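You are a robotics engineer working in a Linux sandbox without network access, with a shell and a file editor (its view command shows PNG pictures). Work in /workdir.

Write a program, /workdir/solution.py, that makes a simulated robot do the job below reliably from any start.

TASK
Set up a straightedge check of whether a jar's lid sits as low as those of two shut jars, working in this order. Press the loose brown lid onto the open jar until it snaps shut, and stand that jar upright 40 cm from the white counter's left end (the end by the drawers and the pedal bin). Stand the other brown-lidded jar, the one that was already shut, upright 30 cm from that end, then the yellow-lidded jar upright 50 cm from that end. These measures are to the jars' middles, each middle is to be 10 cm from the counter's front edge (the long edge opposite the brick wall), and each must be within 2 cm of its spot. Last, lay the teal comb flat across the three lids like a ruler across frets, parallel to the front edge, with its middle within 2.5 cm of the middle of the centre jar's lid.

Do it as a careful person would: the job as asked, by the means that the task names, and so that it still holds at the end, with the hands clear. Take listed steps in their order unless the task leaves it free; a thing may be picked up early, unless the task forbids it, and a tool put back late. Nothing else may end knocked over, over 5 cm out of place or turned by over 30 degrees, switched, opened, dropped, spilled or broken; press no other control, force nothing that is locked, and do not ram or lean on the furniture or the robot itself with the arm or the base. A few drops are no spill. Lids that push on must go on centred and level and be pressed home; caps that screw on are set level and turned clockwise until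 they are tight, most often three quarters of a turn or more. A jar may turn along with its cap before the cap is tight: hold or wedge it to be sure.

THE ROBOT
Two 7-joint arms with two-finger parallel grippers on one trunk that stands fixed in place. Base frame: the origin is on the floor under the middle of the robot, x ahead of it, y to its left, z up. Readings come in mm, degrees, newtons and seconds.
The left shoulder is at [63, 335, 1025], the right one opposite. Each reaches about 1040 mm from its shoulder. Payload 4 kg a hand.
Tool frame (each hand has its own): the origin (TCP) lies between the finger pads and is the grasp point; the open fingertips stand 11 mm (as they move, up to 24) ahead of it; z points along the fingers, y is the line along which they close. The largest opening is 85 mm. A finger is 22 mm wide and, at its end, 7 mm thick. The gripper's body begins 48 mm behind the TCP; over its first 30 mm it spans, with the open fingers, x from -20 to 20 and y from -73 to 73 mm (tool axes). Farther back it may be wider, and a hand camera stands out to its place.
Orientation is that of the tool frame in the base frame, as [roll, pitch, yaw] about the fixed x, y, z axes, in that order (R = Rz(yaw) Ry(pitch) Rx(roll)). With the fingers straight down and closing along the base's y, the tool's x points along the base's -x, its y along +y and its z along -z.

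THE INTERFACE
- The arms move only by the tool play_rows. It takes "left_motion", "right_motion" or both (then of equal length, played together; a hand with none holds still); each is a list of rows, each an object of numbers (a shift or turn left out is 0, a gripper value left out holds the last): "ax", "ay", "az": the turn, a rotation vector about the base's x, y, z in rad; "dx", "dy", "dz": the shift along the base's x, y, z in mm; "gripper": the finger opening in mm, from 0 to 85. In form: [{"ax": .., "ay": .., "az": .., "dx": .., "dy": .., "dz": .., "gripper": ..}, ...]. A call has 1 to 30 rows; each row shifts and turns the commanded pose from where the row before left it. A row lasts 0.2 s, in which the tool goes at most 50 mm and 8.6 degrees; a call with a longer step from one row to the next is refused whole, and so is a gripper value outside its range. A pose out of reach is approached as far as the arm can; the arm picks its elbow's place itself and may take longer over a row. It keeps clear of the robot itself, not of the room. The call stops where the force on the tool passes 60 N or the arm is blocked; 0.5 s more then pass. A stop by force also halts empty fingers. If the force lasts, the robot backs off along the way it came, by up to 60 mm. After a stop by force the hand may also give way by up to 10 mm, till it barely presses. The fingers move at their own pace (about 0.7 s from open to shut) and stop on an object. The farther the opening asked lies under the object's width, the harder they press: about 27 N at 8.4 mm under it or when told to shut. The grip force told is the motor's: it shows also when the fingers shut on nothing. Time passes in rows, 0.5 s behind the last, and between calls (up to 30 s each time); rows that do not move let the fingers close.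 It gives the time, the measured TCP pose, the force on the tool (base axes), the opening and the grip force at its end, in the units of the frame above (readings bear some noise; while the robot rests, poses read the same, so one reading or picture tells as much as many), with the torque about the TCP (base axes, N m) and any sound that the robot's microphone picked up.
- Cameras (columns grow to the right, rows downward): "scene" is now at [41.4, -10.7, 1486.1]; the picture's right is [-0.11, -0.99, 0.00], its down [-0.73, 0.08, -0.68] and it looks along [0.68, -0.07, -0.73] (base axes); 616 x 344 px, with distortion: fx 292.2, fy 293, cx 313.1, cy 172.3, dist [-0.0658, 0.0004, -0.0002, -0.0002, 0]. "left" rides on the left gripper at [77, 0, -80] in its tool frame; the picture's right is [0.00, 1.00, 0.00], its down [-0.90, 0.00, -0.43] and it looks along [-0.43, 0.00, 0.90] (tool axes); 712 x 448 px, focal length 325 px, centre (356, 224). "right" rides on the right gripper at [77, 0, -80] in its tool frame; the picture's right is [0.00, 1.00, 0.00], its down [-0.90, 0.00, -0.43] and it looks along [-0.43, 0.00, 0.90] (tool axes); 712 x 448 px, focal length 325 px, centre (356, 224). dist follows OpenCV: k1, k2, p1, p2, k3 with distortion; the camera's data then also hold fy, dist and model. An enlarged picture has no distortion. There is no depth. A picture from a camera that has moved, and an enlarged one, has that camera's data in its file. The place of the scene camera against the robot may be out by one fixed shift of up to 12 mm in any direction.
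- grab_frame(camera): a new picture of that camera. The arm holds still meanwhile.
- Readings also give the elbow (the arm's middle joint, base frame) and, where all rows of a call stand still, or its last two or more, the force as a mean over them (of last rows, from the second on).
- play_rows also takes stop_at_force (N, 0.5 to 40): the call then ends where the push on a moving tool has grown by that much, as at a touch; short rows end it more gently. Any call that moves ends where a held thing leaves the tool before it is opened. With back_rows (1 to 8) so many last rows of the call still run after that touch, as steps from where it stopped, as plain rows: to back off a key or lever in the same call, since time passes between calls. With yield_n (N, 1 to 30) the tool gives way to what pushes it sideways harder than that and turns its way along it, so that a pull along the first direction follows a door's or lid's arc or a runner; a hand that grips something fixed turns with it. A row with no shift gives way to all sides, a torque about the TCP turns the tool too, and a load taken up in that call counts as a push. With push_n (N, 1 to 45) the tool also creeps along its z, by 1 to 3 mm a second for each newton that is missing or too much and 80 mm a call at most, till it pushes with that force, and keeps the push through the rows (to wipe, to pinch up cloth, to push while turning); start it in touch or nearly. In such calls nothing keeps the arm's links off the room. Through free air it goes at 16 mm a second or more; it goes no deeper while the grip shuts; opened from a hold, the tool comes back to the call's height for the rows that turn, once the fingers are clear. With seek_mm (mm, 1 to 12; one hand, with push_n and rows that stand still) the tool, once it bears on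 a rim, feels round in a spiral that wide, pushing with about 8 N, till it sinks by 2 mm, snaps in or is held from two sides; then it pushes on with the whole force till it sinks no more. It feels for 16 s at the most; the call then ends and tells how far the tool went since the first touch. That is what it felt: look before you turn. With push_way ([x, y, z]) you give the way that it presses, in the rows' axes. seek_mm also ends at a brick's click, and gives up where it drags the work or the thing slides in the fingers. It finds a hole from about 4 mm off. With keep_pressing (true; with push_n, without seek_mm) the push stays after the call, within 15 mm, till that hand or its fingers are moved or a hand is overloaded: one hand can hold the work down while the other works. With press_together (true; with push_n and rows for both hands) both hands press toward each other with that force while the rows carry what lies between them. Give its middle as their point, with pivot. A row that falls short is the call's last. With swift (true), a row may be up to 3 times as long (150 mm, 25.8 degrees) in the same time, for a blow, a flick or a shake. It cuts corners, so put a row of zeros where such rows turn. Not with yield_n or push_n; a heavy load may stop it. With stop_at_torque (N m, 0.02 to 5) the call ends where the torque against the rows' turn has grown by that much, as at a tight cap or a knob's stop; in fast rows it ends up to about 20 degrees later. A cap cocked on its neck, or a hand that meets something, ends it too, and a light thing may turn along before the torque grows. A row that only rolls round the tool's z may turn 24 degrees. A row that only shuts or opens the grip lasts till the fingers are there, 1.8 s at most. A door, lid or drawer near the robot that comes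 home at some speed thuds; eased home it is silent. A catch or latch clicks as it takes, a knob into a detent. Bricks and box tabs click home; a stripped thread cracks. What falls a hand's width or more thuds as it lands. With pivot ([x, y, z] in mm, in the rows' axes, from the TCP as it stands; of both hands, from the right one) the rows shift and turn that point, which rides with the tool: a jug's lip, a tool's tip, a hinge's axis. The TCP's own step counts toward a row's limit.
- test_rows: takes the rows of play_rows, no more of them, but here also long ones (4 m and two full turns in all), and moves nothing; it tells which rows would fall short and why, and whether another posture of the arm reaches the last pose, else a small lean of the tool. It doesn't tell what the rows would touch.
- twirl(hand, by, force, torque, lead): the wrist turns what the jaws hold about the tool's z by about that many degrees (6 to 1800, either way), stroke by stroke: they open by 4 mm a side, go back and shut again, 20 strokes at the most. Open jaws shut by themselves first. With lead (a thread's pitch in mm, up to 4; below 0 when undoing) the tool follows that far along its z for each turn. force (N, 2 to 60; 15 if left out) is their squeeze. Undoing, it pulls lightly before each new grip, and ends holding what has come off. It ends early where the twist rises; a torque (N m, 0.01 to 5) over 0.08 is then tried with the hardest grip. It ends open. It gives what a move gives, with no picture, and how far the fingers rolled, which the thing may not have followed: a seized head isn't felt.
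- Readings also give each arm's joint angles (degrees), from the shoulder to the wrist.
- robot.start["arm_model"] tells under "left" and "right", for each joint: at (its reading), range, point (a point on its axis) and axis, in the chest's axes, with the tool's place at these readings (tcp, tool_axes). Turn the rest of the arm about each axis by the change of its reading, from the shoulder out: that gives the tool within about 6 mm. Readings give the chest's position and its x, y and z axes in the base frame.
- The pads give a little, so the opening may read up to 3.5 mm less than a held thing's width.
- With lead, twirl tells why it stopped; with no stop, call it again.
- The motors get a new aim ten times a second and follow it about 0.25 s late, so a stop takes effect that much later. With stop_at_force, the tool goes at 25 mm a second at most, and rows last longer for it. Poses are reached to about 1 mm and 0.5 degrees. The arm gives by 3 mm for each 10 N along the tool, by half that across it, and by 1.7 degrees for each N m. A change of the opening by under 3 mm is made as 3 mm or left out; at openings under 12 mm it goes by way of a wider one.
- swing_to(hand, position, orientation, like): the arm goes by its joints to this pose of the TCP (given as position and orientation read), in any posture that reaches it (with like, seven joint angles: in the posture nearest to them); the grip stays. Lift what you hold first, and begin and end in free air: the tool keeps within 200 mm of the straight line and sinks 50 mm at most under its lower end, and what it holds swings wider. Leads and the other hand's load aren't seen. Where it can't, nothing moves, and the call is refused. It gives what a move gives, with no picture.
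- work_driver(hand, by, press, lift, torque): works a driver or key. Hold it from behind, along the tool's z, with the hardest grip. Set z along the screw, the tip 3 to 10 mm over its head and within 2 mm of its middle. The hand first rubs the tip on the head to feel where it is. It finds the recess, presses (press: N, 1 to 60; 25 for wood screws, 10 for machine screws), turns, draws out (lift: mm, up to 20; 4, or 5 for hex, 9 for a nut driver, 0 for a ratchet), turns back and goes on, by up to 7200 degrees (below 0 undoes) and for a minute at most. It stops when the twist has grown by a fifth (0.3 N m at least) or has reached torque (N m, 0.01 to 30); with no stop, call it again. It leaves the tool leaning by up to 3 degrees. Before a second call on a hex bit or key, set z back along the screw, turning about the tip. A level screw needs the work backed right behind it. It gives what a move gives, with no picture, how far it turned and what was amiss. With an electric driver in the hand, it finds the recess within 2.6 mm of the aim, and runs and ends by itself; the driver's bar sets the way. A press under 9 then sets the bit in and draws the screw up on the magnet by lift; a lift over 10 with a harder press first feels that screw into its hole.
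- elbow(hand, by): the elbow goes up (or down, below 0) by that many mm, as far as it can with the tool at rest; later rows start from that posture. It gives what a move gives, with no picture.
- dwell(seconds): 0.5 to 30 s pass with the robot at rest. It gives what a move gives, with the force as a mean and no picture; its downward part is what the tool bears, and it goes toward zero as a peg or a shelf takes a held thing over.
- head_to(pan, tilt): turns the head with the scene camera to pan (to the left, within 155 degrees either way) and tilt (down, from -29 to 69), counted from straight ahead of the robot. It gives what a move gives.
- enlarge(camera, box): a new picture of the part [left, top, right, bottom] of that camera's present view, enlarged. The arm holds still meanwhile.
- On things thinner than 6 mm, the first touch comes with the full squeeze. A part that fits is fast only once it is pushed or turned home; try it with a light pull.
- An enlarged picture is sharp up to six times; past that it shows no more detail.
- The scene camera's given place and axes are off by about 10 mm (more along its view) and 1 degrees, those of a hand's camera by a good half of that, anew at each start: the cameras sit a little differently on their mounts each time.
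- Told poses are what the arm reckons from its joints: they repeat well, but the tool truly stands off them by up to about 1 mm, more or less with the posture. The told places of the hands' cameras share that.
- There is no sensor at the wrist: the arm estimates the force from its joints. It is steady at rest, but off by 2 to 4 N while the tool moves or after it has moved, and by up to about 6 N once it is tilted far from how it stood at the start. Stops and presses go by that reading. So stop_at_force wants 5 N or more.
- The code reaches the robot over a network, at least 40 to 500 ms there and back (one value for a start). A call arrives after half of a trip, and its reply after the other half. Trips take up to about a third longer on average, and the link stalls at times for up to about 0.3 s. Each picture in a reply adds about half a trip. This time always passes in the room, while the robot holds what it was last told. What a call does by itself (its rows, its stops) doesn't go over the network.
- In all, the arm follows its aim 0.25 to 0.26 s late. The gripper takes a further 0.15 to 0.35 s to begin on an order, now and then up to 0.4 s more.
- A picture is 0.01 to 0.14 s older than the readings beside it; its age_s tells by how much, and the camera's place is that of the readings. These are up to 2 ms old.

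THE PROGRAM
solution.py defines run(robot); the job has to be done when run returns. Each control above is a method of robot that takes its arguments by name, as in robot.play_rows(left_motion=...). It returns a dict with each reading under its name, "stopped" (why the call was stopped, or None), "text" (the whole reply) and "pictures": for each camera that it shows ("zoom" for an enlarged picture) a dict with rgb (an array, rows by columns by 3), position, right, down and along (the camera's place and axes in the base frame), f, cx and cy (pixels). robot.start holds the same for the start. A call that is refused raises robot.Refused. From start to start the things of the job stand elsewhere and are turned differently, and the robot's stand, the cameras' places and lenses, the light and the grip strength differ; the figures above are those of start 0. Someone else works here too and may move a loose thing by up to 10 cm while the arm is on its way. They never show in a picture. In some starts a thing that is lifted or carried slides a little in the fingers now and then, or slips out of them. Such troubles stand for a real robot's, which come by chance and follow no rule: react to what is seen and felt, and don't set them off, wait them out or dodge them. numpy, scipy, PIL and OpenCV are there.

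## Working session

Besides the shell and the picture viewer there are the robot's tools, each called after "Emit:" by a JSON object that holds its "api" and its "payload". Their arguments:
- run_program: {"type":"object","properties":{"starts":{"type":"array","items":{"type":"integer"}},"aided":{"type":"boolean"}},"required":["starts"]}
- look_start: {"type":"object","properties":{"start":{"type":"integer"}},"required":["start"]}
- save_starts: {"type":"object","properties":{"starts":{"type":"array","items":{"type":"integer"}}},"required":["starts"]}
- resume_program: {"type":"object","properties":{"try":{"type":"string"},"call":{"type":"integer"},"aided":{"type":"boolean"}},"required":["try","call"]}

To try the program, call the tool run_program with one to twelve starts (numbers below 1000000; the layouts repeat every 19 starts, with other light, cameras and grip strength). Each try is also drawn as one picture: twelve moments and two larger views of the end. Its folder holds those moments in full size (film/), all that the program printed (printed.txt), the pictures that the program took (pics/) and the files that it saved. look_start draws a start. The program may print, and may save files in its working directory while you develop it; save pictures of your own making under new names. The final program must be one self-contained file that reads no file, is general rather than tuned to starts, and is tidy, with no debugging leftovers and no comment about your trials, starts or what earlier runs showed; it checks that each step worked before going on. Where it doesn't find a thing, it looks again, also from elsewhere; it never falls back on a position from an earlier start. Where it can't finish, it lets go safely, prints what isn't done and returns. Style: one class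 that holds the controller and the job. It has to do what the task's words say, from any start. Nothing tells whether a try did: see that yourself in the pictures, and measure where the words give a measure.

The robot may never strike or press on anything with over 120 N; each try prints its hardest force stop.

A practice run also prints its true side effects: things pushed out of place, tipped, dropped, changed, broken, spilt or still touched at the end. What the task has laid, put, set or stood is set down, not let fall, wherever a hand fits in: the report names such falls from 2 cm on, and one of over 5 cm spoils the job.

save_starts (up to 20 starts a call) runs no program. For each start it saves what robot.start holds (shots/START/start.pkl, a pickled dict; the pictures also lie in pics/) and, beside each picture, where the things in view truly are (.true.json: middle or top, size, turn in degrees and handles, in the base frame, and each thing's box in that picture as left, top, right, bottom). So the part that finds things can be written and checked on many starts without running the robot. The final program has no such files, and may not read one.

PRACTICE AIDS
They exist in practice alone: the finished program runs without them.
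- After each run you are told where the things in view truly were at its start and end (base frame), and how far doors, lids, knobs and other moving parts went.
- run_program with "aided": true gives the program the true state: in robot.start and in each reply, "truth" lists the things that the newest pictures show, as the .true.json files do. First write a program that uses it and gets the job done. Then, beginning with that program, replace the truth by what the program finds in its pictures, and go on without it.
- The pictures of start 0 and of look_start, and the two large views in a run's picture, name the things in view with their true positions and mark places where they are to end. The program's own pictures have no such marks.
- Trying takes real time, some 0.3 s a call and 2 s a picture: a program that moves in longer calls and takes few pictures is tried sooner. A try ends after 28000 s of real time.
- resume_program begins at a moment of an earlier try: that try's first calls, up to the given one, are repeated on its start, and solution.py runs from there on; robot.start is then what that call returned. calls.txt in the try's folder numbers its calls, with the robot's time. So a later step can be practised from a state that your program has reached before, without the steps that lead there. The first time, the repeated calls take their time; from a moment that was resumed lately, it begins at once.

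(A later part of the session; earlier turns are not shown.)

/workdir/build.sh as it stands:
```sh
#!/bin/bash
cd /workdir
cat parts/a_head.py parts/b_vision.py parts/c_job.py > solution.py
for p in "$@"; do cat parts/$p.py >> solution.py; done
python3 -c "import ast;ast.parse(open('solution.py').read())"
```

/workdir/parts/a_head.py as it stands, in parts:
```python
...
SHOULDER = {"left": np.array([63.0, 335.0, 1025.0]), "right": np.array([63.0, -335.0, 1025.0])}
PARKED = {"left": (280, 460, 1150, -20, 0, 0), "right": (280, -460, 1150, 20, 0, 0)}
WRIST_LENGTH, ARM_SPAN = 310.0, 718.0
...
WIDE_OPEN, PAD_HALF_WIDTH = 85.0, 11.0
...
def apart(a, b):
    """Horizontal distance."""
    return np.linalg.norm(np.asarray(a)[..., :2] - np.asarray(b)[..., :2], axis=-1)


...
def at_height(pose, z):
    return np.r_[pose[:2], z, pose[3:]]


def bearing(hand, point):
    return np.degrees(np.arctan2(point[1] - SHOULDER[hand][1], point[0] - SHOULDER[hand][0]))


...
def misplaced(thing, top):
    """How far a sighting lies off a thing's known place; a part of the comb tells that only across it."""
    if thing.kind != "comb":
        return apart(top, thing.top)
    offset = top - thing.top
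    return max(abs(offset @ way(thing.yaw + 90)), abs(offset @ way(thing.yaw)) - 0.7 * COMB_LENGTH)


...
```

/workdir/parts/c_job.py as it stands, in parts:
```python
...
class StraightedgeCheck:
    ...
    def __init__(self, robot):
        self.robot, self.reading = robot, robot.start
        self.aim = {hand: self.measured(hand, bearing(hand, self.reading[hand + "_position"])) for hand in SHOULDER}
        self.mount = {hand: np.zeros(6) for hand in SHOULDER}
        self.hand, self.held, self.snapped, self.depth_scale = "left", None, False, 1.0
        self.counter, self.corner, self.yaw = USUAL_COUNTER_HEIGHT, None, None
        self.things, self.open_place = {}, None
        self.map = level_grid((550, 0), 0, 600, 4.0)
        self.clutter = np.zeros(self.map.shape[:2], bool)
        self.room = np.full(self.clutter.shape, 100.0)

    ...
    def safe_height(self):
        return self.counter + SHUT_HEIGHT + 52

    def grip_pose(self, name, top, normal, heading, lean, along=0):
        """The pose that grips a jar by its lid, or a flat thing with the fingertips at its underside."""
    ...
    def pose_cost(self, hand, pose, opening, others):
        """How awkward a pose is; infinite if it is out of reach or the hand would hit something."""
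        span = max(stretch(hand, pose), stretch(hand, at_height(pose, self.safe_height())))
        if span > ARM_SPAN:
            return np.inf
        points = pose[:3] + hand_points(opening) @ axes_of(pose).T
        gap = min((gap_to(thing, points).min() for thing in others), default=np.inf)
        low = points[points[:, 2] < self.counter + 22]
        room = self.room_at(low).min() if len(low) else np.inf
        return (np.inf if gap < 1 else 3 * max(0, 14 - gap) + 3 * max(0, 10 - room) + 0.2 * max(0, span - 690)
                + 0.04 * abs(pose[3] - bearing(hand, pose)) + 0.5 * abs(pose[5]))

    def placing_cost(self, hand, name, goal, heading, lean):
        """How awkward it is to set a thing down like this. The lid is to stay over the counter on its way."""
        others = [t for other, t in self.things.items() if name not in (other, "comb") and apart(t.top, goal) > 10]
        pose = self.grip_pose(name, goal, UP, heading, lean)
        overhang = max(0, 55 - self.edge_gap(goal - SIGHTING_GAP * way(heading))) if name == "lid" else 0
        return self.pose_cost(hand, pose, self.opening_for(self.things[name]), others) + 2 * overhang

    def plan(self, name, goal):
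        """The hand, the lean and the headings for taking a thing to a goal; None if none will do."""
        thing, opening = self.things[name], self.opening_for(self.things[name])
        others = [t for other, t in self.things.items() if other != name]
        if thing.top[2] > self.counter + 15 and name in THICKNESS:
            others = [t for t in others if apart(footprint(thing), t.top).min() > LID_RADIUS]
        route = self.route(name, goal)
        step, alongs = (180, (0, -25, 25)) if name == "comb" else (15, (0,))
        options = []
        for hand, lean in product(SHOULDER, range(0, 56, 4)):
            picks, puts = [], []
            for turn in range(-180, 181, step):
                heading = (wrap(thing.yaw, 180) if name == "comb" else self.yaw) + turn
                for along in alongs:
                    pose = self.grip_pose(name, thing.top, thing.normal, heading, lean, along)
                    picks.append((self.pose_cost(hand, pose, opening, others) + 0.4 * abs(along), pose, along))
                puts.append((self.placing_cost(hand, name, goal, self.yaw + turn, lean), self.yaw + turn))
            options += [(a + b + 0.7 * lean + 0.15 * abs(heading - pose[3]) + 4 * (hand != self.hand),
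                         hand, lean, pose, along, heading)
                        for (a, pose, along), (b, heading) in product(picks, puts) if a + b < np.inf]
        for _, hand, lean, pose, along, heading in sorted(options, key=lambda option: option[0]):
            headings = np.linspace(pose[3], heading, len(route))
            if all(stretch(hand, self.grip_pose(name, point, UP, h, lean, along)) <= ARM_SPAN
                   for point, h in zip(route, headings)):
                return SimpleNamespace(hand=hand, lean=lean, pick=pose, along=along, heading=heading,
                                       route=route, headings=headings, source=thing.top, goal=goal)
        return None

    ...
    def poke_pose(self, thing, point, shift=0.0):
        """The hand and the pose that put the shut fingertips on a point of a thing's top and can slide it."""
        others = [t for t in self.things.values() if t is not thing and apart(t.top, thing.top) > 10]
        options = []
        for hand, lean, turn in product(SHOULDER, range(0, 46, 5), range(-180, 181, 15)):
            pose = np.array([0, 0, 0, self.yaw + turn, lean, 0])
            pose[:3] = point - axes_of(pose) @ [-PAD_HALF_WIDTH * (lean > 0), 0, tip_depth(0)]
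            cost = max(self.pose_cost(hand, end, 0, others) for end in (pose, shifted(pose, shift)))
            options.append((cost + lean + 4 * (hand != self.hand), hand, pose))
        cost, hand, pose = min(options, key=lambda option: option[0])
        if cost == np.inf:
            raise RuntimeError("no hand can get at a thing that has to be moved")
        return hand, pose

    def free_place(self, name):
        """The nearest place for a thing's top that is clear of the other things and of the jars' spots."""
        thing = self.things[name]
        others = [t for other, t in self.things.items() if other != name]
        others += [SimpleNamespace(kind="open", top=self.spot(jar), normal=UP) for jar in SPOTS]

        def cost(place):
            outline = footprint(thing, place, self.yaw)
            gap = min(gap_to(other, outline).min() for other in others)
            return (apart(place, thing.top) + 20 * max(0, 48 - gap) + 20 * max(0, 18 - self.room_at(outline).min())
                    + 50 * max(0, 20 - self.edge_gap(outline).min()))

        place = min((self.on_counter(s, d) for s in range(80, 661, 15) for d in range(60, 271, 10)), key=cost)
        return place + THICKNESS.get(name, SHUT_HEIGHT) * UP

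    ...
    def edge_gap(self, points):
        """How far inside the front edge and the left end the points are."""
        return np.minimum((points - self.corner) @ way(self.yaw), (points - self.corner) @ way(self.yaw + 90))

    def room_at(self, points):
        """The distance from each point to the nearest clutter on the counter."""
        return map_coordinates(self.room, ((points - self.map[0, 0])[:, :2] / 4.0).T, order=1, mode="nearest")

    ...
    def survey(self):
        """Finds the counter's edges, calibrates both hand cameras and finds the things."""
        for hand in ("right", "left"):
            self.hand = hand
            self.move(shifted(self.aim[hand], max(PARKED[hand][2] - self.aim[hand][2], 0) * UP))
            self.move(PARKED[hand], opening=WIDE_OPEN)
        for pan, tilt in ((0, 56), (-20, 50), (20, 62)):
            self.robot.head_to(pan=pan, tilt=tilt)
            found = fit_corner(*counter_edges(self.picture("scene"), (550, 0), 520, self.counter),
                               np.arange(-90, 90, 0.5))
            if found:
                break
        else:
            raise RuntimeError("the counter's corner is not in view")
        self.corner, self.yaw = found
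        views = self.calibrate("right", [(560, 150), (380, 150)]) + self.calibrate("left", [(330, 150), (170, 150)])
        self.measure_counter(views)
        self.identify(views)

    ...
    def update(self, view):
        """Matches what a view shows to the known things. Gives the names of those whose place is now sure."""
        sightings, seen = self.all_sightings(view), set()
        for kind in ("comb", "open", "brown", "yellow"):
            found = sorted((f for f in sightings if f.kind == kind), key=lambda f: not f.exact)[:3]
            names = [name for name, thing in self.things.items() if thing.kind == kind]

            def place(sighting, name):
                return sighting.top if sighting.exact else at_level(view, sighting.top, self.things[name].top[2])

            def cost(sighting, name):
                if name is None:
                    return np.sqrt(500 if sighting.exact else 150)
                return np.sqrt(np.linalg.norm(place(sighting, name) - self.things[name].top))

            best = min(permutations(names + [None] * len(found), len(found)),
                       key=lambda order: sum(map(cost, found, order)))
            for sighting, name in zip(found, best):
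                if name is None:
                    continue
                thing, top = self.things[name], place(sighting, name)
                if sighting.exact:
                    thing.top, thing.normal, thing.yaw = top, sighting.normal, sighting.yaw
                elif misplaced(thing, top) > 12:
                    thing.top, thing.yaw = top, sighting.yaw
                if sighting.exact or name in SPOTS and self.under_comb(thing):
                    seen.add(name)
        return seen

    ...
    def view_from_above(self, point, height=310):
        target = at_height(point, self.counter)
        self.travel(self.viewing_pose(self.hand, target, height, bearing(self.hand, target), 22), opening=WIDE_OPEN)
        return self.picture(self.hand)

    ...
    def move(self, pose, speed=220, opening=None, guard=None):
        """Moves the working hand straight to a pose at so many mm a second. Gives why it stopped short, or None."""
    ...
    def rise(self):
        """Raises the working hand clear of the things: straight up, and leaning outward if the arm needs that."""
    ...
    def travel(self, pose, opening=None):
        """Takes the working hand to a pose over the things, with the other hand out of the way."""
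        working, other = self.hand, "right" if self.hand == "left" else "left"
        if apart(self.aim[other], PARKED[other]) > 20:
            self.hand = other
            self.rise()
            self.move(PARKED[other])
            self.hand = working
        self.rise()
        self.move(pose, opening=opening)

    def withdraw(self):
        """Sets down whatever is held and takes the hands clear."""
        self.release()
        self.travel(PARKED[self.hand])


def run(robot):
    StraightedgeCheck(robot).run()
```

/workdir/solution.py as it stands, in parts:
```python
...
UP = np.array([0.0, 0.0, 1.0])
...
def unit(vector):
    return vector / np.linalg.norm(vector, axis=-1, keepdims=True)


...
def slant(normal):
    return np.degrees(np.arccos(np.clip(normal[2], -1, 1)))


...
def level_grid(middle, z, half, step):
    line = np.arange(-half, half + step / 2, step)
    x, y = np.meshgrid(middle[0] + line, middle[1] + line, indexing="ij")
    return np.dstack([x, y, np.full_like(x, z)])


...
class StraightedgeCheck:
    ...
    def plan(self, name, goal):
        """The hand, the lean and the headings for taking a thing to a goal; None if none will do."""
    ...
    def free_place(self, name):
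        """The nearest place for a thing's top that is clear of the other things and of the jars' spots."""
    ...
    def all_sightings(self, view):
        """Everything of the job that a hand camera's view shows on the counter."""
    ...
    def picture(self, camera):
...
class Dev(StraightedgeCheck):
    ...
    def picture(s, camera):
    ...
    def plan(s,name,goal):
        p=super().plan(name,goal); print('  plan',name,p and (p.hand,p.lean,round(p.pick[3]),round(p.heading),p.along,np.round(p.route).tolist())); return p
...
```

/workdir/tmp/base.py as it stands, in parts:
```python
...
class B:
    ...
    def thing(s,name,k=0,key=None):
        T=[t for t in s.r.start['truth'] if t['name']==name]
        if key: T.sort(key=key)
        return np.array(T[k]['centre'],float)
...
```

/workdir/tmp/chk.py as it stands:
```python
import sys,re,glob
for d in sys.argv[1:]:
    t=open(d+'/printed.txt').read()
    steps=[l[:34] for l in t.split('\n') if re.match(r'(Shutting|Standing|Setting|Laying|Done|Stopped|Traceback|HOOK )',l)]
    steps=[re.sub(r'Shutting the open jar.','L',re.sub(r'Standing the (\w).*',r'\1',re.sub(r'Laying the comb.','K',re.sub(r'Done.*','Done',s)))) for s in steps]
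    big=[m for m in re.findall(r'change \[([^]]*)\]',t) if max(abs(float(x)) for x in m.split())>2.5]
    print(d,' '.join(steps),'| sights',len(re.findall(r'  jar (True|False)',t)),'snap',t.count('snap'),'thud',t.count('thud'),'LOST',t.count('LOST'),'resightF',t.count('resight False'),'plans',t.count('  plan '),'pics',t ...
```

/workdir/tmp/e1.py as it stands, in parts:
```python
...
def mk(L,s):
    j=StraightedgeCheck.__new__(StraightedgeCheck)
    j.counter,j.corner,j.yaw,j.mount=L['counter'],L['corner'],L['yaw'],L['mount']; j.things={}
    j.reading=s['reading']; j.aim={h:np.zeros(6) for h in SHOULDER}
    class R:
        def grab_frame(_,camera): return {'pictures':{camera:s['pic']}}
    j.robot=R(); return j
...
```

```bash
cd /workdir; python3 tmp/chk.py runs/015_*; grep -n -A60 "HOOK slip" runs/015_start17/printed.txt | cut -c1-220 | head -130
```

```text
runs/015_start11 HOOK move centre [-35. -71.] L HOOK slip brown 1.00 L c b y K HOOK slip comb 0.29 K HOOK slip comb 0.96 Done | sights 2 snap 1 thud 0 LOST 1 resightF 0 plans 9 pics 55 reach 0 None 0 slides [' -2.4   2.8 -17.7']
runs/015_start14 L HOOK slip brown 0.85 L c b y K Done | sights 2 snap 1 thud 0 LOST 1 resightF 0 plans 6 pics 47 reach 0 None 0 slides []
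runs/015_start15 HOOK move lid [ -8. -93.] L HOOK slip brown 0.79 Laying the lid flat. HOOK slip brown 0.18 Laying the lid flat. Laying the lid flat. Laying the lid flat. L c b y K Done | sights 3 snap 1 thud 0 LOST 1 resightF 0 plans 22 pics 74 reach 0 None 0 slides []
runs/015_start17 HOOK move lid [58. 53.] L HOOK slip brown 0.18 Laying the lid flat. Laying the lid flat. HOOK slip brown 0.14 Stopped: the lid is not to be foun | sights 2 snap 0 thud 0 LOST 1 resightF 0 plans 10 pics 50 reach 8 None 6 slides []
runs/015_start3 L c HOOK move brown  [ 43. -40.] b y K HOOK slip comb 0.62 K Done | sights 1 snap 1 thud 0 LOST 0 resightF 0 plans 10 pics 54 reach 0 None 1 slides []
runs/015_start5 HOOK move centre [ 42. -57.] L HOOK slip brown 0.21 L HOOK slip brown 0.37 L c b y K Done | sights 3 snap 1 thud 0 LOST 2 resightF 0 plans 8 pics 63 reach 0 None 0 slides [' -2.2   2.6 -17.6', '-16.2  12.  -21.9']
102:HOOK slip brown 0.18
103-   t=142.5 r [342.9, 41.5, 977.2, 60.0, 0.1, -0.1] Fz=1.0 w=71.2 g=44.4    
104-   t=143.5 r [342.9, 41.4, 977.3, 60.0, 0.2, -0.1] Fz=1.4 w=80.1 g=0.0    
105-   t=144.8 r [342.9, 41.4, 977.3, 60.0, 0.2, -0.1] Fz=1.3 w=60.1 g=0.1    
106-  held: LOST
107-  jar False  [366.2  86.5 948.3] sl 0.0 err(-1.8 1.5 -0.7)
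108-   t=145.9 r [342.9, 41.4, 977.3, 60.0, 0.2, -0.1] Fz=1.3 w=85.3 g=0.0    
109-   t=146.9 r [343.1, 41.7, 1003.7, 60.0, 0.2, -0.1] Fz=-0.4 w=85.3 g=0.2    
110-   t=148.4 r [327.8, 22.8, 1065.1, 53.4, 22.1, 0.1] Fz=-0.3 w=85.3 g=0.0    
111-   PIC 29 right ['shut_jar', 'find', 'view_from_above']
112-  seen: lid err(-4.3 -2.5 -32.9 truetilt 56) | centre err(-2.8 1.6 -0.7) | comb err(-2.2 1.0 -0.7 yaw 0.0)
113-   t=150.5 r [350.8, 66.3, 1064.5, 54.5, 21.8, 0.1] Fz=-1.1 w=85.3 g=0.0    
114-   PIC 30 right ['shut_jar', 'find', 'view_from_above']
115-  seen: lid err(-3.8 -1.9 -31.6 truetilt 56) | comb err(-1.2 1.3 -0.7 yaw 0.0)
116-   t=154.4 r [280.7, -460.4, 1149.5, 20.2, -0.2, 0.1] Fz=-0.3 w=85.3 g=0.0    
117-   PIC 31 scene ['shut_jar', 'find', 'head_sightings']
118-   t=158.2 l [344.1, 89.4, 1115.9, -41.0, 22.0, 0.0] Fz=0.4 w=85.3 g=0.0    
119-   PIC 32 left ['shut_jar', 'find', 'view_from_above']
120-  seen: lid err(-2.6 -3.0 -31.3 truetilt 56)
121-   t=160.4 l [368.4, 118.4, 1115.7, -35.5, 22.0, 0.0] Fz=0.9 w=85.3 g=0.0    
122-   PIC 33 left ['shut_jar', 'find', 'view_from_above']
123-  seen: centre err(-0.5 0.7 -0.7)
124-Laying the lid flat.
125-  plan lid None
126-   t=165.9 l [339.9, 33.6, 1005.2, -120.0, 4.7, -0.1] Fz=1.0 w=0.0 g=34.2    
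127-   t=169.1 l [340.3, 34.2, 956.0, -119.8, 4.8, -0.1] Fz=1.8 w=0.0 g=34.5 {'stop_at_force': 6}   
128-   t=170.3 l [339.9, 34.4, 1005.2, -119.8, 4.8, 0.0] Fz=-0.6 w=0.0 g=33.6    
129-   t=173.3 l [323.9, 66.6, 1067.2, -45.5, 22.1, -0.1] Fz=-0.9 w=85.3 g=0.0    
130-   PIC 34 left ['drag_free', 'find', 'view_from_above']
131-  seen: lid err(-3.0 -3.3 -31.8 truetilt 56) | centre err(-1.0 0.3 -0.7)
132-  plan lid None
133-   t=177.7 l [340.6, 33.9, 1005.0, -119.9, 5.1, -0.1] Fz=0.8 w=0.0 g=36.1    
134-   t=180.9 l [340.6, 34.2, 955.4, -119.9, 5.2, -0.1] Fz=2.1 w=0.0 g=36.1 {'stop_at_force': 6}   
135-   t=182.1 l [340.4, 34.5, 1005.4, -119.9, 5.1, 0.0] Fz=-1.7 w=0.0 g=35.9    
136-   t=185.1 l [323.7, 66.9, 1067.7, -45.7, 22.0, -0.3] Fz=-1.3 w=85.3 g=0.0    
137-   PIC 35 left ['drag_free', 'find', 'view_from_above']
138-  seen: lid err(-3.0 -3.3 -32.2 truetilt 56)
139-  plan lid None
140-   t=189.3 l [340.5, 33.9, 1005.9, -119.7, 5.0, -0.3] Fz=-0.1 w=0.0 g=35.9    
141-   t=192.6 l [340.5, 34.0, 955.1, -120.2, 5.0, -0.3] Fz=-0.2 w=0.0 g=36.1 {'stop_at_force': 6}   
142-   t=193.8 l [340.4, 34.3, 1005.5, -120.2, 5.0, -0.1] Fz=-0.3 w=0.0 g=36.4    
143-   t=196.8 l [322.9, 66.6, 1066.1, -45.6, 22.2, -0.3] Fz=-1.0 w=85.3 g=0.1    
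144-   PIC 36 left ['drag_free', 'find', 'view_from_above']
145-  seen: lid err(-2.9 -3.4 -32.3 truetilt 56)
146-  plan lid None
147-   t=201.6 l [341.2, 35.1, 1005.0, -120.1, 4.9, -0.1] Fz=0.2 w=0.0 g=36.5    
148-   t=205.0 l [341.4, 34.5, 955.1, -120.1, 5.0, -0.1] Fz=1.4 w=0.0 g=34.4 {'stop_at_force': 6}   
149-   t=207.0 l [341.0, 34.8, 1004.3, -120.1, 4.9, -0.1] Fz=-1.3 w=0.0 g=35.7    
150-   t=210.0 l [323.8, 66.8, 1065.9, -45.6, 22.4, -0.2] Fz=-1.9 w=84.8 g=0.1    
151-   PIC 37 left ['drag_free', 'find', 'view_from_above']
152-  seen: lid err(-2.3 -3.9 -33.1 truetilt 56)
153-  plan lid None
154-   t=214.3 l [342.5, 34.0, 1004.0, -120.0, 5.2, -0.1] Fz=-0.1 w=0.0 g=33.4    
155-   t=217.5 l [341.4, 33.7, 954.0, -119.9, 5.2, -0.1] Fz=-0.4 w=0.0 g=34.8 {'stop_at_force': 6}   
156-   t=218.8 l [342.3, 34.5, 1003.5, -119.9, 5.2, -0.1] Fz=-0.6 w=0.0 g=33.4    
157-   t=221.8 l [325.4, 66.5, 1064.2, -45.8, 22.2, -0.2] Fz=-0.2 w=85.3 g=0.1    
158-   PIC 38 left ['drag_free', 'find', 'view_from_above']
159-  seen: lid err(-2.3 -3.4 -33.2 truetilt 57)
160-   t=223.2 l [325.4, 67.3, 1064.3, -46.0, 22.1, -0.2] Fz=-0.7 w=85.3 g=0.1    
161-   PIC 39 left ['put', 'find', 'view_from_above']
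162-  seen: lid err(-2.5 -3.5 -33.1 truetilt 57)
--
183:HOOK slip brown 0.14
184-   t=256.4 r [324.1, 57.9, 981.1, -84.9, -16.6, 36.9] Fz=0.8 w=70.7 g=42.2    
185-   t=257.6 r [324.1, 58.0, 981.1, -84.8, -16.7, 36.9] Fz=0.9 w=80.1 g=0.1    
186-   t=259.2 r [324.1, 58.0, 981.1, -84.8, -16.7, 36.9] Fz=0.9 w=60.1 g=0.0    
187-   t=260.4 r [324.1, 58.0, 981.1, -84.8, -16.7, 36.9] Fz=0.9 w=85.3 g=0.0    
188-   t=261.2 r [323.7, 57.7, 1002.8, -84.8, -16.7, 36.8] Fz=-0.7 w=85.3 g=0.0    
189-   t=263.6 r [320.8, 55.1, 1016.3, -54.9, -8.1, 29.2] Fz=-0.2 w=85.3 g=0.0    ['right hand out of reach, approached as far as the arm can: row 7 (row 7: joint 3, 5 at its end (1 is at the shoulder); short by 3.0 mm a
190-   PIC 43 right ['put', 'find', 'view_from_above']
191-  seen: centre err(-1.6 1.2 -0.7)
192-   t=265.4 r [318.6, 44.0, 1018.9, -54.0, -7.0, 29.1] Fz=-0.2 w=85.3 g=0.0    ['right hand out of reach, approached as far as the arm can: row 1 (row 1: joint 3, 5 at its end (1 is at the shoulder); short by 24.0 mm 
193-   PIC 44 scene ['put', 'find', 'head_sightings']
194-   t=267.1 r [316.8, 32.5, 1022.0, -52.1, -4.7, 29.0] Fz=-1.9 w=85.3 g=0.0    ['right hand out of reach, approached as far as the arm can: row 1 (row 1: joint 5 at its end (1 is at the shoulder); short by 25.0 mm and
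195-   t=270.4 l [353.5, 117.3, 1115.2, -37.2, 22.1, -0.2] Fz=1.2 w=84.8 g=0.0    
196-   PIC 45 left ['put', 'find', 'view_from_above']
197-  seen: centre err(0.1 1.1 -0.7)
198-   t=272.8 r [316.7, 25.4, 1024.2, -51.2, -4.6, 29.0] Fz=-1.2 w=85.3 g=0.1    ['right hand out of reach, approached as far as the arm can: row 1 (row 1: joint 5 at its end (1 is at the shoulder); short by 29.0 mm and
199-   t=274.4 l [371.3, 120.3, 1116.0, -35.4, 22.1, -0.2] Fz=0.4 w=84.8 g=0.0    
200-   PIC 46 left ['put', 'find', 'view_from_above']
201-  seen: centre err(0.7 1.0 -0.7)
202-   t=277.9 l [280.2, 461.2, 1151.0, -20.0, 0.4, -0.2] Fz=0.2 w=84.8 g=0.0    
203-   t=278.7 r [322.7, 23.7, 1025.2, -49.2, -2.8, 28.8] Fz=-0.5 w=85.3 g=0.1    ['right hand out of reach, approached as far as the arm can: row 1 (row 1: joint 5 at its end (1 is at the shoulder); short by 8.0 mm and 
204-   PIC 47 right ['put', 'find', 'view_from_above']
205-  seen: centre err(-1.6 1.6 -0.7)
206-   t=281.1 r [326.6, 20.5, 1026.5, -48.3, -2.1, 28.3] Fz=-0.9 w=85.3 g=0.1    ['right hand out of reach, approached as far as the arm can: row 1 (row 1: joint 3, 5 at its end (1 is at the shoulder); short by 22.0 mm 
207-   PIC 48 right ['put', 'find', 'view_from_above']
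208-  seen: centre err(-1.1 1.0 -0.7)
209-   t=283.1 r [326.6, 19.6, 1027.5, -48.4, -2.1, 28.3] Fz=-1.5 w=85.3 g=0.0    ['right hand out of reach, approached as far as the arm can: row 1 (row 1: joint 3, 5 at its end (1 is at the shoulder); short by 37.0 mm 
210-   t=286.7 l [602.0, 137.8, 1116.1, -20.3, 22.3, -0.1] Fz=-0.6 w=84.8 g=0.1    
211-   PIC 49 left ['put', 'find', 'view_from_above']
212-  seen: yellow err(1.2 2.6 -0.7) | comb err(0.3 1.8 -0.7 yaw 1.0)
213-Stopped: the lid is not to be found lying or standing the right way up. Not done: shutting the open jar, standing the centre jar, standing the brown jar, standing the yellow jar, laying the comb.
214-   t=288.5 r [325.5, 15.6, 1028.8, -47.9, -1.7, 28.0] Fz=-0.3 w=85.3 g=0.1    ['right hand out of reach, approached as far as the arm can: row 1 (row 1: joint 3, 5 at its end (1 is at the shoulder); short by 34.0 mm 
215-   t=292.1 l [281.9, 460.9, 1151.1, -20.2, 0.2, 0.0] Fz=-1.0 w=84.8 g=0.1    
216-                                                                                                                                                                                                                        
```

View /workdir/runs/015_start17/film.png

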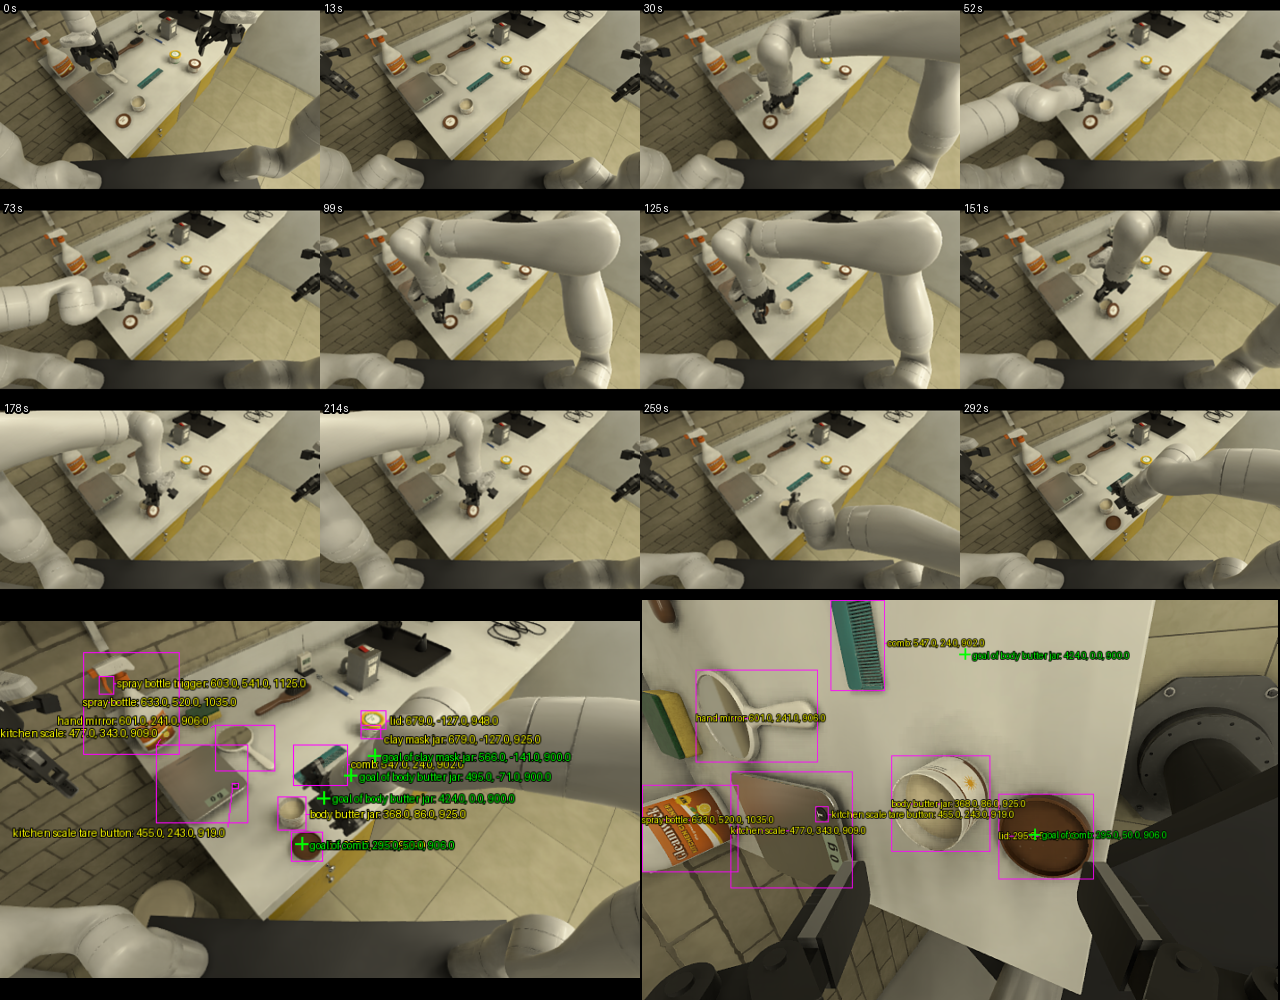

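```bash
cd /workdir; cat tmp/e1.py | head -30; sed -n 162,183p runs/015_start17/printed.txt | cut -c1-260; grep -n -A75 "HOOK slip brown 0.79" runs/015_start15/printed.txt | grep -v PIC | cut -c1-200 | head -90
```

```text
import sys,pickle,glob,numpy as np
sys.path.insert(0,'/workdir'); sys.path.insert(0,'/workdir/tmp')
from solution import *
from multiprocessing import Pool
def mk(L,s):
    j=StraightedgeCheck.__new__(StraightedgeCheck)
    j.counter,j.corner,j.yaw,j.mount=L['counter'],L['corner'],L['yaw'],L['mount']; j.things={}
    j.reading=s['reading']; j.aim={h:np.zeros(6) for h in SHOULDER}
    class R:
        def grab_frame(_,camera): return {'pictures':{camera:s['pic']}}
    j.robot=R(); return j
def one(d):
    L=pickle.load(open(d+'/log.pkl','rb')); out=[]
    for i,s in enumerate(L['saved']):
        if s['camera']=='scene' or not s['truth'] or s['who'][-1] not in('take','view_from_above'): continue
        j=mk(L,s); v=j.picture(s['camera'])
        for f in j.all_sightings(v):
            nm={'open':'body butter jar','comb':'comb'}.get(f.kind,'lid')
            T=[t for t in s['truth'] if t['name']==nm]
            if not T: out.append((d[5:],i,f.kind,f.exact,999,np.round(f.top))); continue
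            tops=[np.r_[t['centre'][:2],t['foot_top_z'][1]] for t in T]
            e=min(apart(at_level(v,f.top,t[2]) if not f.exact else f.top,t) for t in tops)
            out.append((d[5:],i,f.kind,f.exact,round(e,1),np.round(f.top)))
    return out
if __name__=='__main__':
    R=sum(Pool(2).map(one,sys.argv[1:]),[])
    for ex in (True,False):
        for k in ('brown','yellow','comb','open'):
            e=[r[4] for r in R if r[3]==ex and r[2]==k]
            if e: print(ex,k,len(e),np.percentile(e,[50,90,100]).round(1))
  seen: lid err(-2.5 -3.5 -33.1 truetilt 57)
Laying the lid flat.
  plan lid None
   t=227.7 l [341.3, 34.7, 1003.5, -120.4, 5.0, -0.1] Fz=-0.9 w=0.0 g=36.0    
   t=230.9 l [341.4, 34.0, 954.4, -120.3, 5.1, -0.1] Fz=1.9 w=0.0 g=35.3 {'stop_at_force': 6}   
   t=232.1 l [341.7, 34.8, 1004.5, -120.3, 5.0, -0.1] Fz=0.4 w=0.0 g=36.1    
   t=235.1 l [324.8, 67.4, 1066.0, -45.8, 22.3, -0.3] Fz=0.3 w=84.8 g=0.0    
   PIC 40 left ['drag_free', 'find', 'view_from_above']
  seen: lid err(-2.4 -3.0 -34.2 truetilt 57)
  plan lid ('right', 16, -71, -180, 0, [[342.0, 49.0, 975.0], [250.0, 117.0, 975.0]])
   t=238.8 l [280.4, 461.2, 1150.5, -20.0, 0.1, -0.2] Fz=-0.5 w=84.8 g=0.0    
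   t=245.8 r [336.2, 46.3, 1002.7, -71.5, -24.9, 40.7] Fz=0.2 w=85.3 g=0.1    
   PIC 41 right ['next_step', 'put', 'take']
  seen: lid err(-2.6 -1.2 -34.9 truetilt 57)
   t=247.0 r [337.0, 48.2, 1003.2, -68.6, -22.6, 43.1] Fz=-0.5 w=85.3 g=0.1    
   t=250.9 r [335.7, 48.4, 939.1, -68.7, -22.8, 42.9] Fz=1.8 w=85.5 g=1.0 {'stop_at_force': 6}   
   t=252.3 r [336.9, 46.1, 941.3, -68.8, -22.2, 43.0] Fz=9.6 w=70.7 g=42.7    
   t=253.3 r [336.8, 48.1, 955.8, -68.6, -22.1, 43.2] Fz=-1.0 w=70.7 g=42.9    
   PIC 42 right ['take', 'check_held', 'check_held']
  held:  [339.9  51.9 949.2] sl 57.1 err(-3.1 -3.1 -33.8 truetilt 58) change [-2.1 -0.9  0.1]
   t=254.5 r [336.9, 48.7, 981.6, -68.7, -22.1, 43.2] Fz=-0.2 w=70.7 g=42.5    
HOOK slip brown 0.14
89:HOOK slip brown 0.79
90-   t=106.6 l [459.8, 54.8, 977.3, -15.4, 0.1, 0.0] Fz=-0.5 w=71.3 g=26.8    
91-   t=107.8 l [459.7, 54.8, 977.4, -15.4, 0.2, 0.0] Fz=-0.4 w=80.3 g=0.1    
92-   t=109.1 l [459.6, 54.5, 977.7, -15.4, 0.2, -0.1] Fz=0.0 w=60.5 g=0.9    
93-  held: LOST
94-  jar False  [473.2  49.9 948.5] sl 0.0 err(-0.8 0.9 -0.5)
95-   t=110.3 l [459.6, 54.6, 976.4, -15.4, 0.2, -0.1] Fz=0.5 w=85.1 g=0.0    
96-   t=111.3 l [459.4, 54.2, 1004.5, -15.4, 0.3, -0.1] Fz=-1.0 w=85.1 g=0.0    
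97-   t=113.3 l [439.5, 68.6, 1064.7, -35.5, 22.1, 0.1] Fz=-1.3 w=85.1 g=0.0    
99-  seen: lid err(-1.8 1.0 -11.0 truetilt 13)
100-Laying the lid flat.
101-  plan lid ('right', 0, 89, 90, 0, [[456.0, 57.0, 975.0], [381.0, 127.0, 975.0]])
102-   t=117.5 l [279.8, 460.2, 1149.3, -20.1, 0.2, -0.2] Fz=0.0 w=85.1 g=0.1    
103-   t=120.8 r [454.8, 59.6, 1005.2, 89.6, -4.3, -11.9] Fz=0.2 w=85.1 g=0.0    
105-  seen: lid err(-0.7 1.0 -10.9 truetilt 13)
106-   t=122.7 r [454.8, 58.7, 1006.1, 89.0, -4.7, -12.0] Fz=-1.3 w=85.1 g=0.0    
107-   t=125.3 r [455.0, 58.2, 960.5, 89.0, -4.7, -12.0] Fz=-1.2 w=85.1 g=0.1 {'stop_at_force': 6}   
108-   t=126.5 r [454.9, 58.2, 960.6, 89.0, -4.7, -12.0] Fz=-1.2 w=71.9 g=26.7    
109-   t=127.5 r [455.0, 57.9, 978.5, 89.0, -4.7, -12.0] Fz=-1.5 w=71.9 g=27.3    
111-  held:  [456.1  57.8 973.4] sl 12.9 err(-0.9 0.8 -9.6 truetilt 11) change [-0.2  1.1  0.6]
112-   t=128.4 r [455.1, 57.9, 980.6, 89.0, -4.7, -12.0] Fz=0.9 w=71.9 g=26.9    
113-HOOK slip brown 0.18
114-   t=129.2 r [441.1, 71.2, 980.7, 89.1, -3.9, -9.6] Fz=-1.7 w=71.9 g=27.0    
115-   t=130.3 r [441.2, 71.2, 980.7, 89.1, -3.8, -9.6] Fz=-1.0 w=80.7 g=0.1    
116-   t=131.5 r [441.2, 71.2, 980.6, 89.1, -3.8, -9.6] Fz=-1.1 w=60.1 g=0.0    
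117-   t=132.9 r [441.2, 71.2, 980.7, 89.1, -3.8, -9.6] Fz=-1.1 w=84.7 g=0.0    
118-   t=133.8 r [441.1, 71.3, 1005.8, 89.1, -3.8, -9.6] Fz=-1.8 w=84.7 g=0.0    
119-   t=136.4 r [423.6, 54.0, 1066.1, 46.9, 22.3, 0.3] Fz=-0.9 w=84.7 g=0.1    
121-  seen: lid err(-4.4 2.2 -40.2 truetilt 61)
122-Laying the lid flat.
123-  plan lid ('right', 0, 118, 135, 0, [[434.0, 67.0, 975.0], [356.0, 81.0, 975.0]])
124-   t=142.8 r [428.0, 70.5, 1007.4, 118.6, -54.3, -31.4] Fz=-0.6 w=84.7 g=0.0    
126-  seen: lid err(-2.9 4.4 -42.4 truetilt 61)
127-  plan lid ('right', 0, 141, 135, 0, [[435.0, 69.0, 975.0], [356.0, 81.0, 975.0]])
128-   t=146.3 r [430.4, 74.2, 1006.7, 141.5, -75.1, 8.4] Fz=-2.1 w=84.7 g=0.1    
130-  seen: lid err(-3.5 2.0 -41.2 truetilt 61)
131-  plan lid ('right', 0, 118, 135, 0, [[435.0, 67.0, 975.0], [356.0, 81.0, 975.0]])
132-   t=149.8 r [429.5, 69.9, 1006.9, 118.5, -55.1, -31.6] Fz=-2.0 w=84.7 g=0.1    
134-  seen: lid err(-3.1 4.4 -42.4 truetilt 61)
135-  plan lid ('right', 0, 143, 135, 0, [[435.0, 69.0, 975.0], [356.0, 81.0, 975.0]])
136-   t=153.6 r [430.4, 74.5, 1007.3, 143.2, -75.8, 10.6] Fz=-0.9 w=84.7 g=0.0    
138-  seen: lid err(-3.5 2.0 -41.0 truetilt 61)
139-  plan lid ('right', 0, 118, 135, 0, [[435.0, 67.0, 975.0], [356.0, 81.0, 975.0]])
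140-   t=157.2 r [428.9, 70.0, 1007.1, 118.4, -55.1, -31.6] Fz=-0.3 w=84.7 g=0.1    
142-  seen: lid err(-2.9 4.4 -42.3 truetilt 61)
143-   t=162.6 r [418.9, 51.4, 1066.8, 47.5, 22.1, 0.1] Fz=-1.5 w=84.7 g=0.1    
145-  seen: lid err(-4.5 2.0 -40.5 truetilt 61)
146-Laying the lid flat.
147-  plan lid ('right', 0, 118, 135, 0, [[433.0, 67.0, 975.0], [356.0, 81.0, 975.0]])
148-   t=169.0 r [427.1, 70.4, 1007.0, 118.9, -54.8, -30.9] Fz=-1.3 w=84.7 g=0.0    
150-  seen: lid err(-3.0 4.4 -42.2 truetilt 61)
151-  plan lid ('right', 0, 141, 135, 0, [[435.0, 69.0, 975.0], [356.0, 81.0, 975.0]])
152-   t=172.4 r [428.6, 74.4, 1006.9, 141.6, -75.9, 8.3] Fz=-3.7 w=84.7 g=0.1    
154-  seen: lid err(-3.4 2.0 -41.0 truetilt 61)
155-  plan lid ('right', 0, 118, 135, 0, [[435.0, 67.0, 975.0], [356.0, 81.0, 975.0]])
156-   t=175.9 r [428.1, 69.6, 1006.9, 118.1, -55.1, -32.0] Fz=-1.6 w=84.7 g=0.2    
158-  seen: lid err(-3.1 4.2 -42.7 truetilt 61)
159-  plan lid ('right', 0, 140, 135, 0, [[435.0, 69.0, 975.0], [356.0, 81.0, 975.0]])
160-   t=179.4 r [428.8, 74.1, 1007.5, 140.1, -76.4, 6.7] Fz=-0.9 w=84.7 g=0.0    
162-  seen: lid err(-3.4 1.6 -41.4 truetilt 61)
163-  plan lid ('right', 0, 118, 135, 0, [[435.0, 67.0, 975.0], [356.0, 81.0, 975.0]])
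164-   t=182.9 r [427.9, 69.9, 1006.5, 118.4, -55.1, -31.5] Fz=-1.8 w=84.7 g=0.0    
```

```bash
cd /workdir; cat > tmp/e7.py <<'EOF'
import sys,pickle,numpy as np
sys.path.insert(0,'/workdir'); sys.path.insert(0,'/workdir/tmp')
from solution import *
from e1 import mk
d,idx=sys.argv[1],list(map(int,sys.argv[2:]))
L=pickle.load(open(d+'/log.pkl','rb'))
for i in idx:
    s=L['saved'][i]; j=mk(L,s); v=j.picture(s['camera'])
    T={}
    for t in L['saved'][0]['truth']:
        pass
    jar=[t for t in s['truth'] if t['name']=='body butter jar'][0]
    j.things={'centre jar':SimpleNamespace(kind='open',top=np.r_[jar['centre'][:2],949.],normal=UP,yaw=0.)}
    for f in j.all_sightings(v):
        if f.kind=='brown':
            print(i,f.exact,np.round(f.top,1),'slant %.1f'%slant(f.normal),'dir %.0f'%np.degrees(np.arctan2(f.normal[1],f.normal[0])),'view angle %.0f'%np.degrees(np.arccos(unit(v.origin-f.top)@f.normal)),[ (t['centre'],t['tilt']) for t in s['truth'] if t['name']=='lid'][:1])
            lid=f
    j.things['lid']=lid; j.hand='left'; j.clutter=L['clutter']; j.map=level_grid((550,0),0,600,4.0); j.room=4*distance_transform_edt(~j.clutter)
    g=j.free_place('lid'); p=j.plan('lid',g); print('   goal',np.round(g),p and (p.hand,p.lean,np.round(p.pick),p.heading))
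EOF
python3 tmp/e7.py runs/015_start17 29 30 32 34 41; grep -n "PIC" runs/015_start15/printed.txt | sed -n 22,32p | cut -c1-120
```

```text
29 True [339.7  49.5 934.2] slant 55.8 dir -124 view angle 59 [([344.0, 52.0, 932.0], 56)]
   goal [254. 142. 909.] None
30 True [340.2  50.1 935.4] slant 56.0 dir -124 view angle 71 [([344.0, 52.0, 932.0], 56)]
   goal [254. 142. 909.] None
32 True [341.4  49.  935.7] slant 56.1 dir -123 view angle 63 [([344.0, 52.0, 932.0], 56)]
   goal [254. 142. 909.] None
34 True [341.   48.7 935. ] slant 56.1 dir -123 view angle 57 [([344.0, 52.0, 932.0], 56)]
   goal [254. 142. 909.] None
41 True [341.5  50.9 934. ] slant 57.0 dir -120 view angle 17 [([344.0, 52.0, 933.0], 57)]
   goal [254. 142. 909.] None
82:   PIC 21 left ['take', 'check_held', 'check_held']
86:   PIC 22 left ['sight_jar', 'check_held', 'check_held']
98:   PIC 23 left ['shut_jar', 'find', 'view_from_above']
104:   PIC 24 right ['next_step', 'put', 'take']
110:   PIC 25 right ['take', 'check_held', 'check_held']
120:   PIC 26 right ['put', 'find', 'view_from_above']
125:   PIC 27 right ['next_step', 'put', 'take']
129:   PIC 28 right ['next_step', 'put', 'take']
133:   PIC 29 right ['next_step', 'put', 'take']
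137:   PIC 30 right ['next_step', 'put', 'take']
141:   PIC 31 right ['next_step', 'put', 'take']
```

```bash
cd /workdir; python3 tmp/e7.py runs/015_start15 26 27 28 29; cat >> tmp/e7.py <<'EOF'
import itertools
for hand in SHOULDER:
  for lean in (-12,0,16,32,48):
    r=[]
    for h in range(-225,136,15):
        pose=j.grip_pose('lid',lid.top,lid.normal,h,lean)
        c=j.pose_cost(hand,pose,85,[])
        if c<np.inf: r.append((h,int(c)))
    q=[h for h in range(-225,136,15) if j.placing_cost(hand,'lid',g,h,lean)<np.inf]
    print(hand,lean,r,q)
EOF
python3 tmp/e7.py runs/015_start17 34
```

```text
26 True [433.6  67.2 935.9] slant 60.4 dir 156 view angle 62 [([438.0, 65.0, 934.0], 61)]
   goal [356.  81. 909.] ('right', 0, array([429.,  69., 939., 118., -54., -32.]), np.float64(134.94002198254393))
27 True [435.1  69.4 933.6] slant 75.6 dir 133 view angle 13 [([438.0, 65.0, 934.0], 61)]
   goal [381. 127. 909.] ('right', 0, array([431.,  74., 935., 142., -75.,   9.]), np.float64(134.94002198254393))
28 True [434.5  67.1 934.9] slant 61.1 dir 155 view angle 28 [([438.0, 65.0, 934.0], 61)]
   goal [356.  81. 909.] ('right', 0, array([429.,  69., 938., 118., -55., -32.]), np.float64(134.94002198254393))
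29 True [435.   69.3 933.6] slant 76.0 dir 133 view angle 14 [([438.0, 65.0, 934.0], 61)]
   goal [381. 127. 909.] ('right', 0, array([431.,  74., 935., 142., -76.,  10.]), np.float64(134.94002198254393))
34 True [341.   48.7 935. ] slant 56.1 dir -123 view angle 57 [([344.0, 52.0, 932.0], 56)]
   goal [254. 142. 909.] None
left -12 [] []
left 0 [] []
left 16 [(-90, 17), (-75, 52), (-60, 55), (-45, 52), (-30, 56), (-15, 46), (0, 30)] []
left 32 [(-105, 10), (-90, 16), (-75, 50), (-60, 55), (-45, 58), (-30, 61), (-15, 56), (0, 35), (15, 37)] []
left 48 [(-120, 4), (-105, 10), (-90, 15), (-75, 22), (-60, 55), (-45, 60), (-30, 65), (-15, 66), (0, 49), (15, 50), (30, 59)] []
right -12 [(15, 21), (30, 15), (45, 7), (60, 2), (75, 11), (90, 48)] [-225, -210, -195, -180, -165, -60, 15, 30, 105, 120, 135]
right 0 [] [-225, -210, -195, -180, -165, -60, -45, -30, -15, 0, 15, 30, 45, 60, 75, 90, 105, 120, 135]
right 16 [] [-225, -210, -195, -180, -165, -45, -30, -15, 0, 15, 30, 45, 60, 75, 90, 105, 120, 135]
right 32 [] [-225, -210, -195, -30, -15, 0, 15, 30, 45, 60, 75, 90, 105, 120, 135]
right 48 [] [-225, -210, -195, -30, -15, 0, 15, 30, 45, 60, 75, 90, 120, 135]
```

```bash
cd /workdir; python3 - <<'EOF'
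p='parts/c_job.py'
t=open(p).read()
def rep(old,new):
    global t
    assert t.count(old)==1,(t.count(old),old); t=t.replace(old,new)
rep('''        if span > ARM_SPAN:
            return np.inf
        points''','''        if span > ARM_SPAN or pose[4] < -20:
            return np.inf
        points''')
rep('''+ 0.04 * abs(pose[3] - bearing(hand, pose)) + 0.5 * abs(pose[5]))''',
    '''+ 0.04 * abs(pose[3] - bearing(hand, pose)) + 0.35 * abs(pose[4]) + 0.7 * abs(pose[5]))''')
rep('''            options += [(a + b + 0.7 * lean + 0.15 * abs(heading - pose[3]) + 4 * (hand != self.hand),
''','''            options += [(a + b + 0.15 * abs(heading - pose[3]) + 4 * (hand != self.hand),
''')
rep('''options.append((cost + lean + 4 * (hand != self.hand), hand, pose))''','''options.append((cost + 0.65 * lean + 4 * (hand != self.hand), hand, pose))''')
rep('''        """The nearest place for a thing's top that is clear of the other things and of the jars' spots."""''',
    '''        """The nearest place for a thing's top that is handy and clear of the other things and the jars' spots."""''')
rep('''            return (apart(place, thing.top) + 20 * max(0, 48 - gap) + 20 * max(0, 18 - self.room_at(outline).min())
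                    + 50 * max(0, 20 - self.edge_gap(outline).min()))''',
'''            cramp = max(0, 420 - min(apart(place, shoulder) for shoulder in SHOULDER.values()))
            return (apart(place, thing.top) + 20 * max(0, 48 - gap) + 20 * max(0, 18 - self.room_at(outline).min())
                    + 50 * max(0, 20 - self.edge_gap(outline).min()) + 5 * cramp)''')
rep('''                if sighting.exact:
                    thing.top, thing.normal, thing.yaw = top, sighting.normal, sighting.yaw
                elif misplaced(thing, top) > 12:
''','''                if sighting.exact and slant(sighting.normal) > 30 and misplaced(thing, top) < 8 < slant(thing.normal):
                    pass
                elif sighting.exact:
                    thing.top, thing.normal, thing.yaw = top, sighting.normal, sighting.yaw
                elif misplaced(thing, top) > 12:
''') if False else None
rep('''                if sighting.exact:
                    thing.top, thing.normal, thing.yaw = top, sighting.normal, sighting.yaw
                elif misplaced(thing, top) > 12:
''','''                still_steep = min(slant(thing.normal), slant(sighting.normal)) > 35 and misplaced(thing, top) < 8
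                face_on = unit(view.origin - top) @ thing.normal > 0.85
                if sighting.exact and not (still_steep and face_on):
                    thing.top, thing.normal, thing.yaw = top, sighting.normal, sighting.yaw
                elif misplaced(thing, top) > 12:
''')
rep('''            self.hand = other
            self.rise()
            self.move(PARKED[other])
            self.hand = working
        self.rise()
        self.move(pose, opening=opening)
''','''            self.hand = other
            self.glide(PARKED[other])
            self.hand = working
        self.glide(pose, opening)

    def glide(self, pose, opening=None):
        """Rises and moves to a pose. An arm that runs into its joints' ends swings to its parked posture first."""
        self.rise()
        if self.move(pose, opening=opening) or np.linalg.norm(self.aim[self.hand][:3] - pose[:3]) < 40:
            return
        self.move(at_height(self.aim[self.hand], self.safe_height() + 100))
        parked = np.array(PARKED[self.hand], float)
        self.reading = self.robot.swing_to(hand=self.hand, position=parked[:3].tolist(),
                                           orientation=[180.0, 0.0, parked[3]], like=self.posture[self.hand])
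        self.aim[self.hand] = parked
        self.move(pose)
''')
rep('''            self.move(PARKED[hand], opening=WIDE_OPEN)
''','''            self.move(PARKED[hand], opening=WIDE_OPEN)
            self.posture[hand] = list(self.reading[hand + "_joint angles"])
''')
rep('''        self.mount = {hand: np.zeros(6) for hand in SHOULDER}
''','''        self.mount, self.posture = {hand: np.zeros(6) for hand in SHOULDER}, {}
''')
open(p,'w').write(t)
EOF
cat > parts/x_stuck.py <<'EOF'

class Stuck(Dev):
    def run(s):
        for hand in ("right", "left"):
            s.hand = hand
            s.move(PARKED[hand], opening=WIDE_OPEN)
            s.posture[hand] = list(s.reading[hand + "_joint angles"]); print(s.posture, s.reading[hand+'_orientation'])
        s.hand='right'
        s.move(np.array([336.2, 46.3, 1022.7, -71.5, -24.9, 40.7]))
        s.move(np.array([324.1, 57.9, 1010.1, -84.9, -16.6, 36.9]))
        print(s.reading['right_joint angles'])
        s.view_from_above(np.array([340,50,900.]),270)
        print(s.reading['right_joint angles'], s.aim)
        s.withdraw()
        print(s.reading['right_joint angles'], s.aim)
def run(robot):
    Stuck(robot).run()
EOF
./build.sh z_dev x_stuck;  python3 tmp/e7.py runs/015_start17 34 | head -2; python3 tmp/e7.py runs/015_start15 26 | head -2
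```

```text
34 True [341.   48.7 935. ] slant 56.1 dir -123 view angle 57 [([344.0, 52.0, 932.0], 56)]
   goal [490. 103. 909.] ('left', 44, array([ 339.,   46.,  947., -121.,  -12.,    3.]), np.float64(-120.01793511106945))
26 True [433.6  67.2 935.9] slant 60.4 dir 156 view angle 62 [([438.0, 65.0, 934.0], 61)]
   goal [466. 169. 909.] ('right', 40, array([428.,  67., 947., 139., -18., -19.]), np.float64(119.94002198254393))
```

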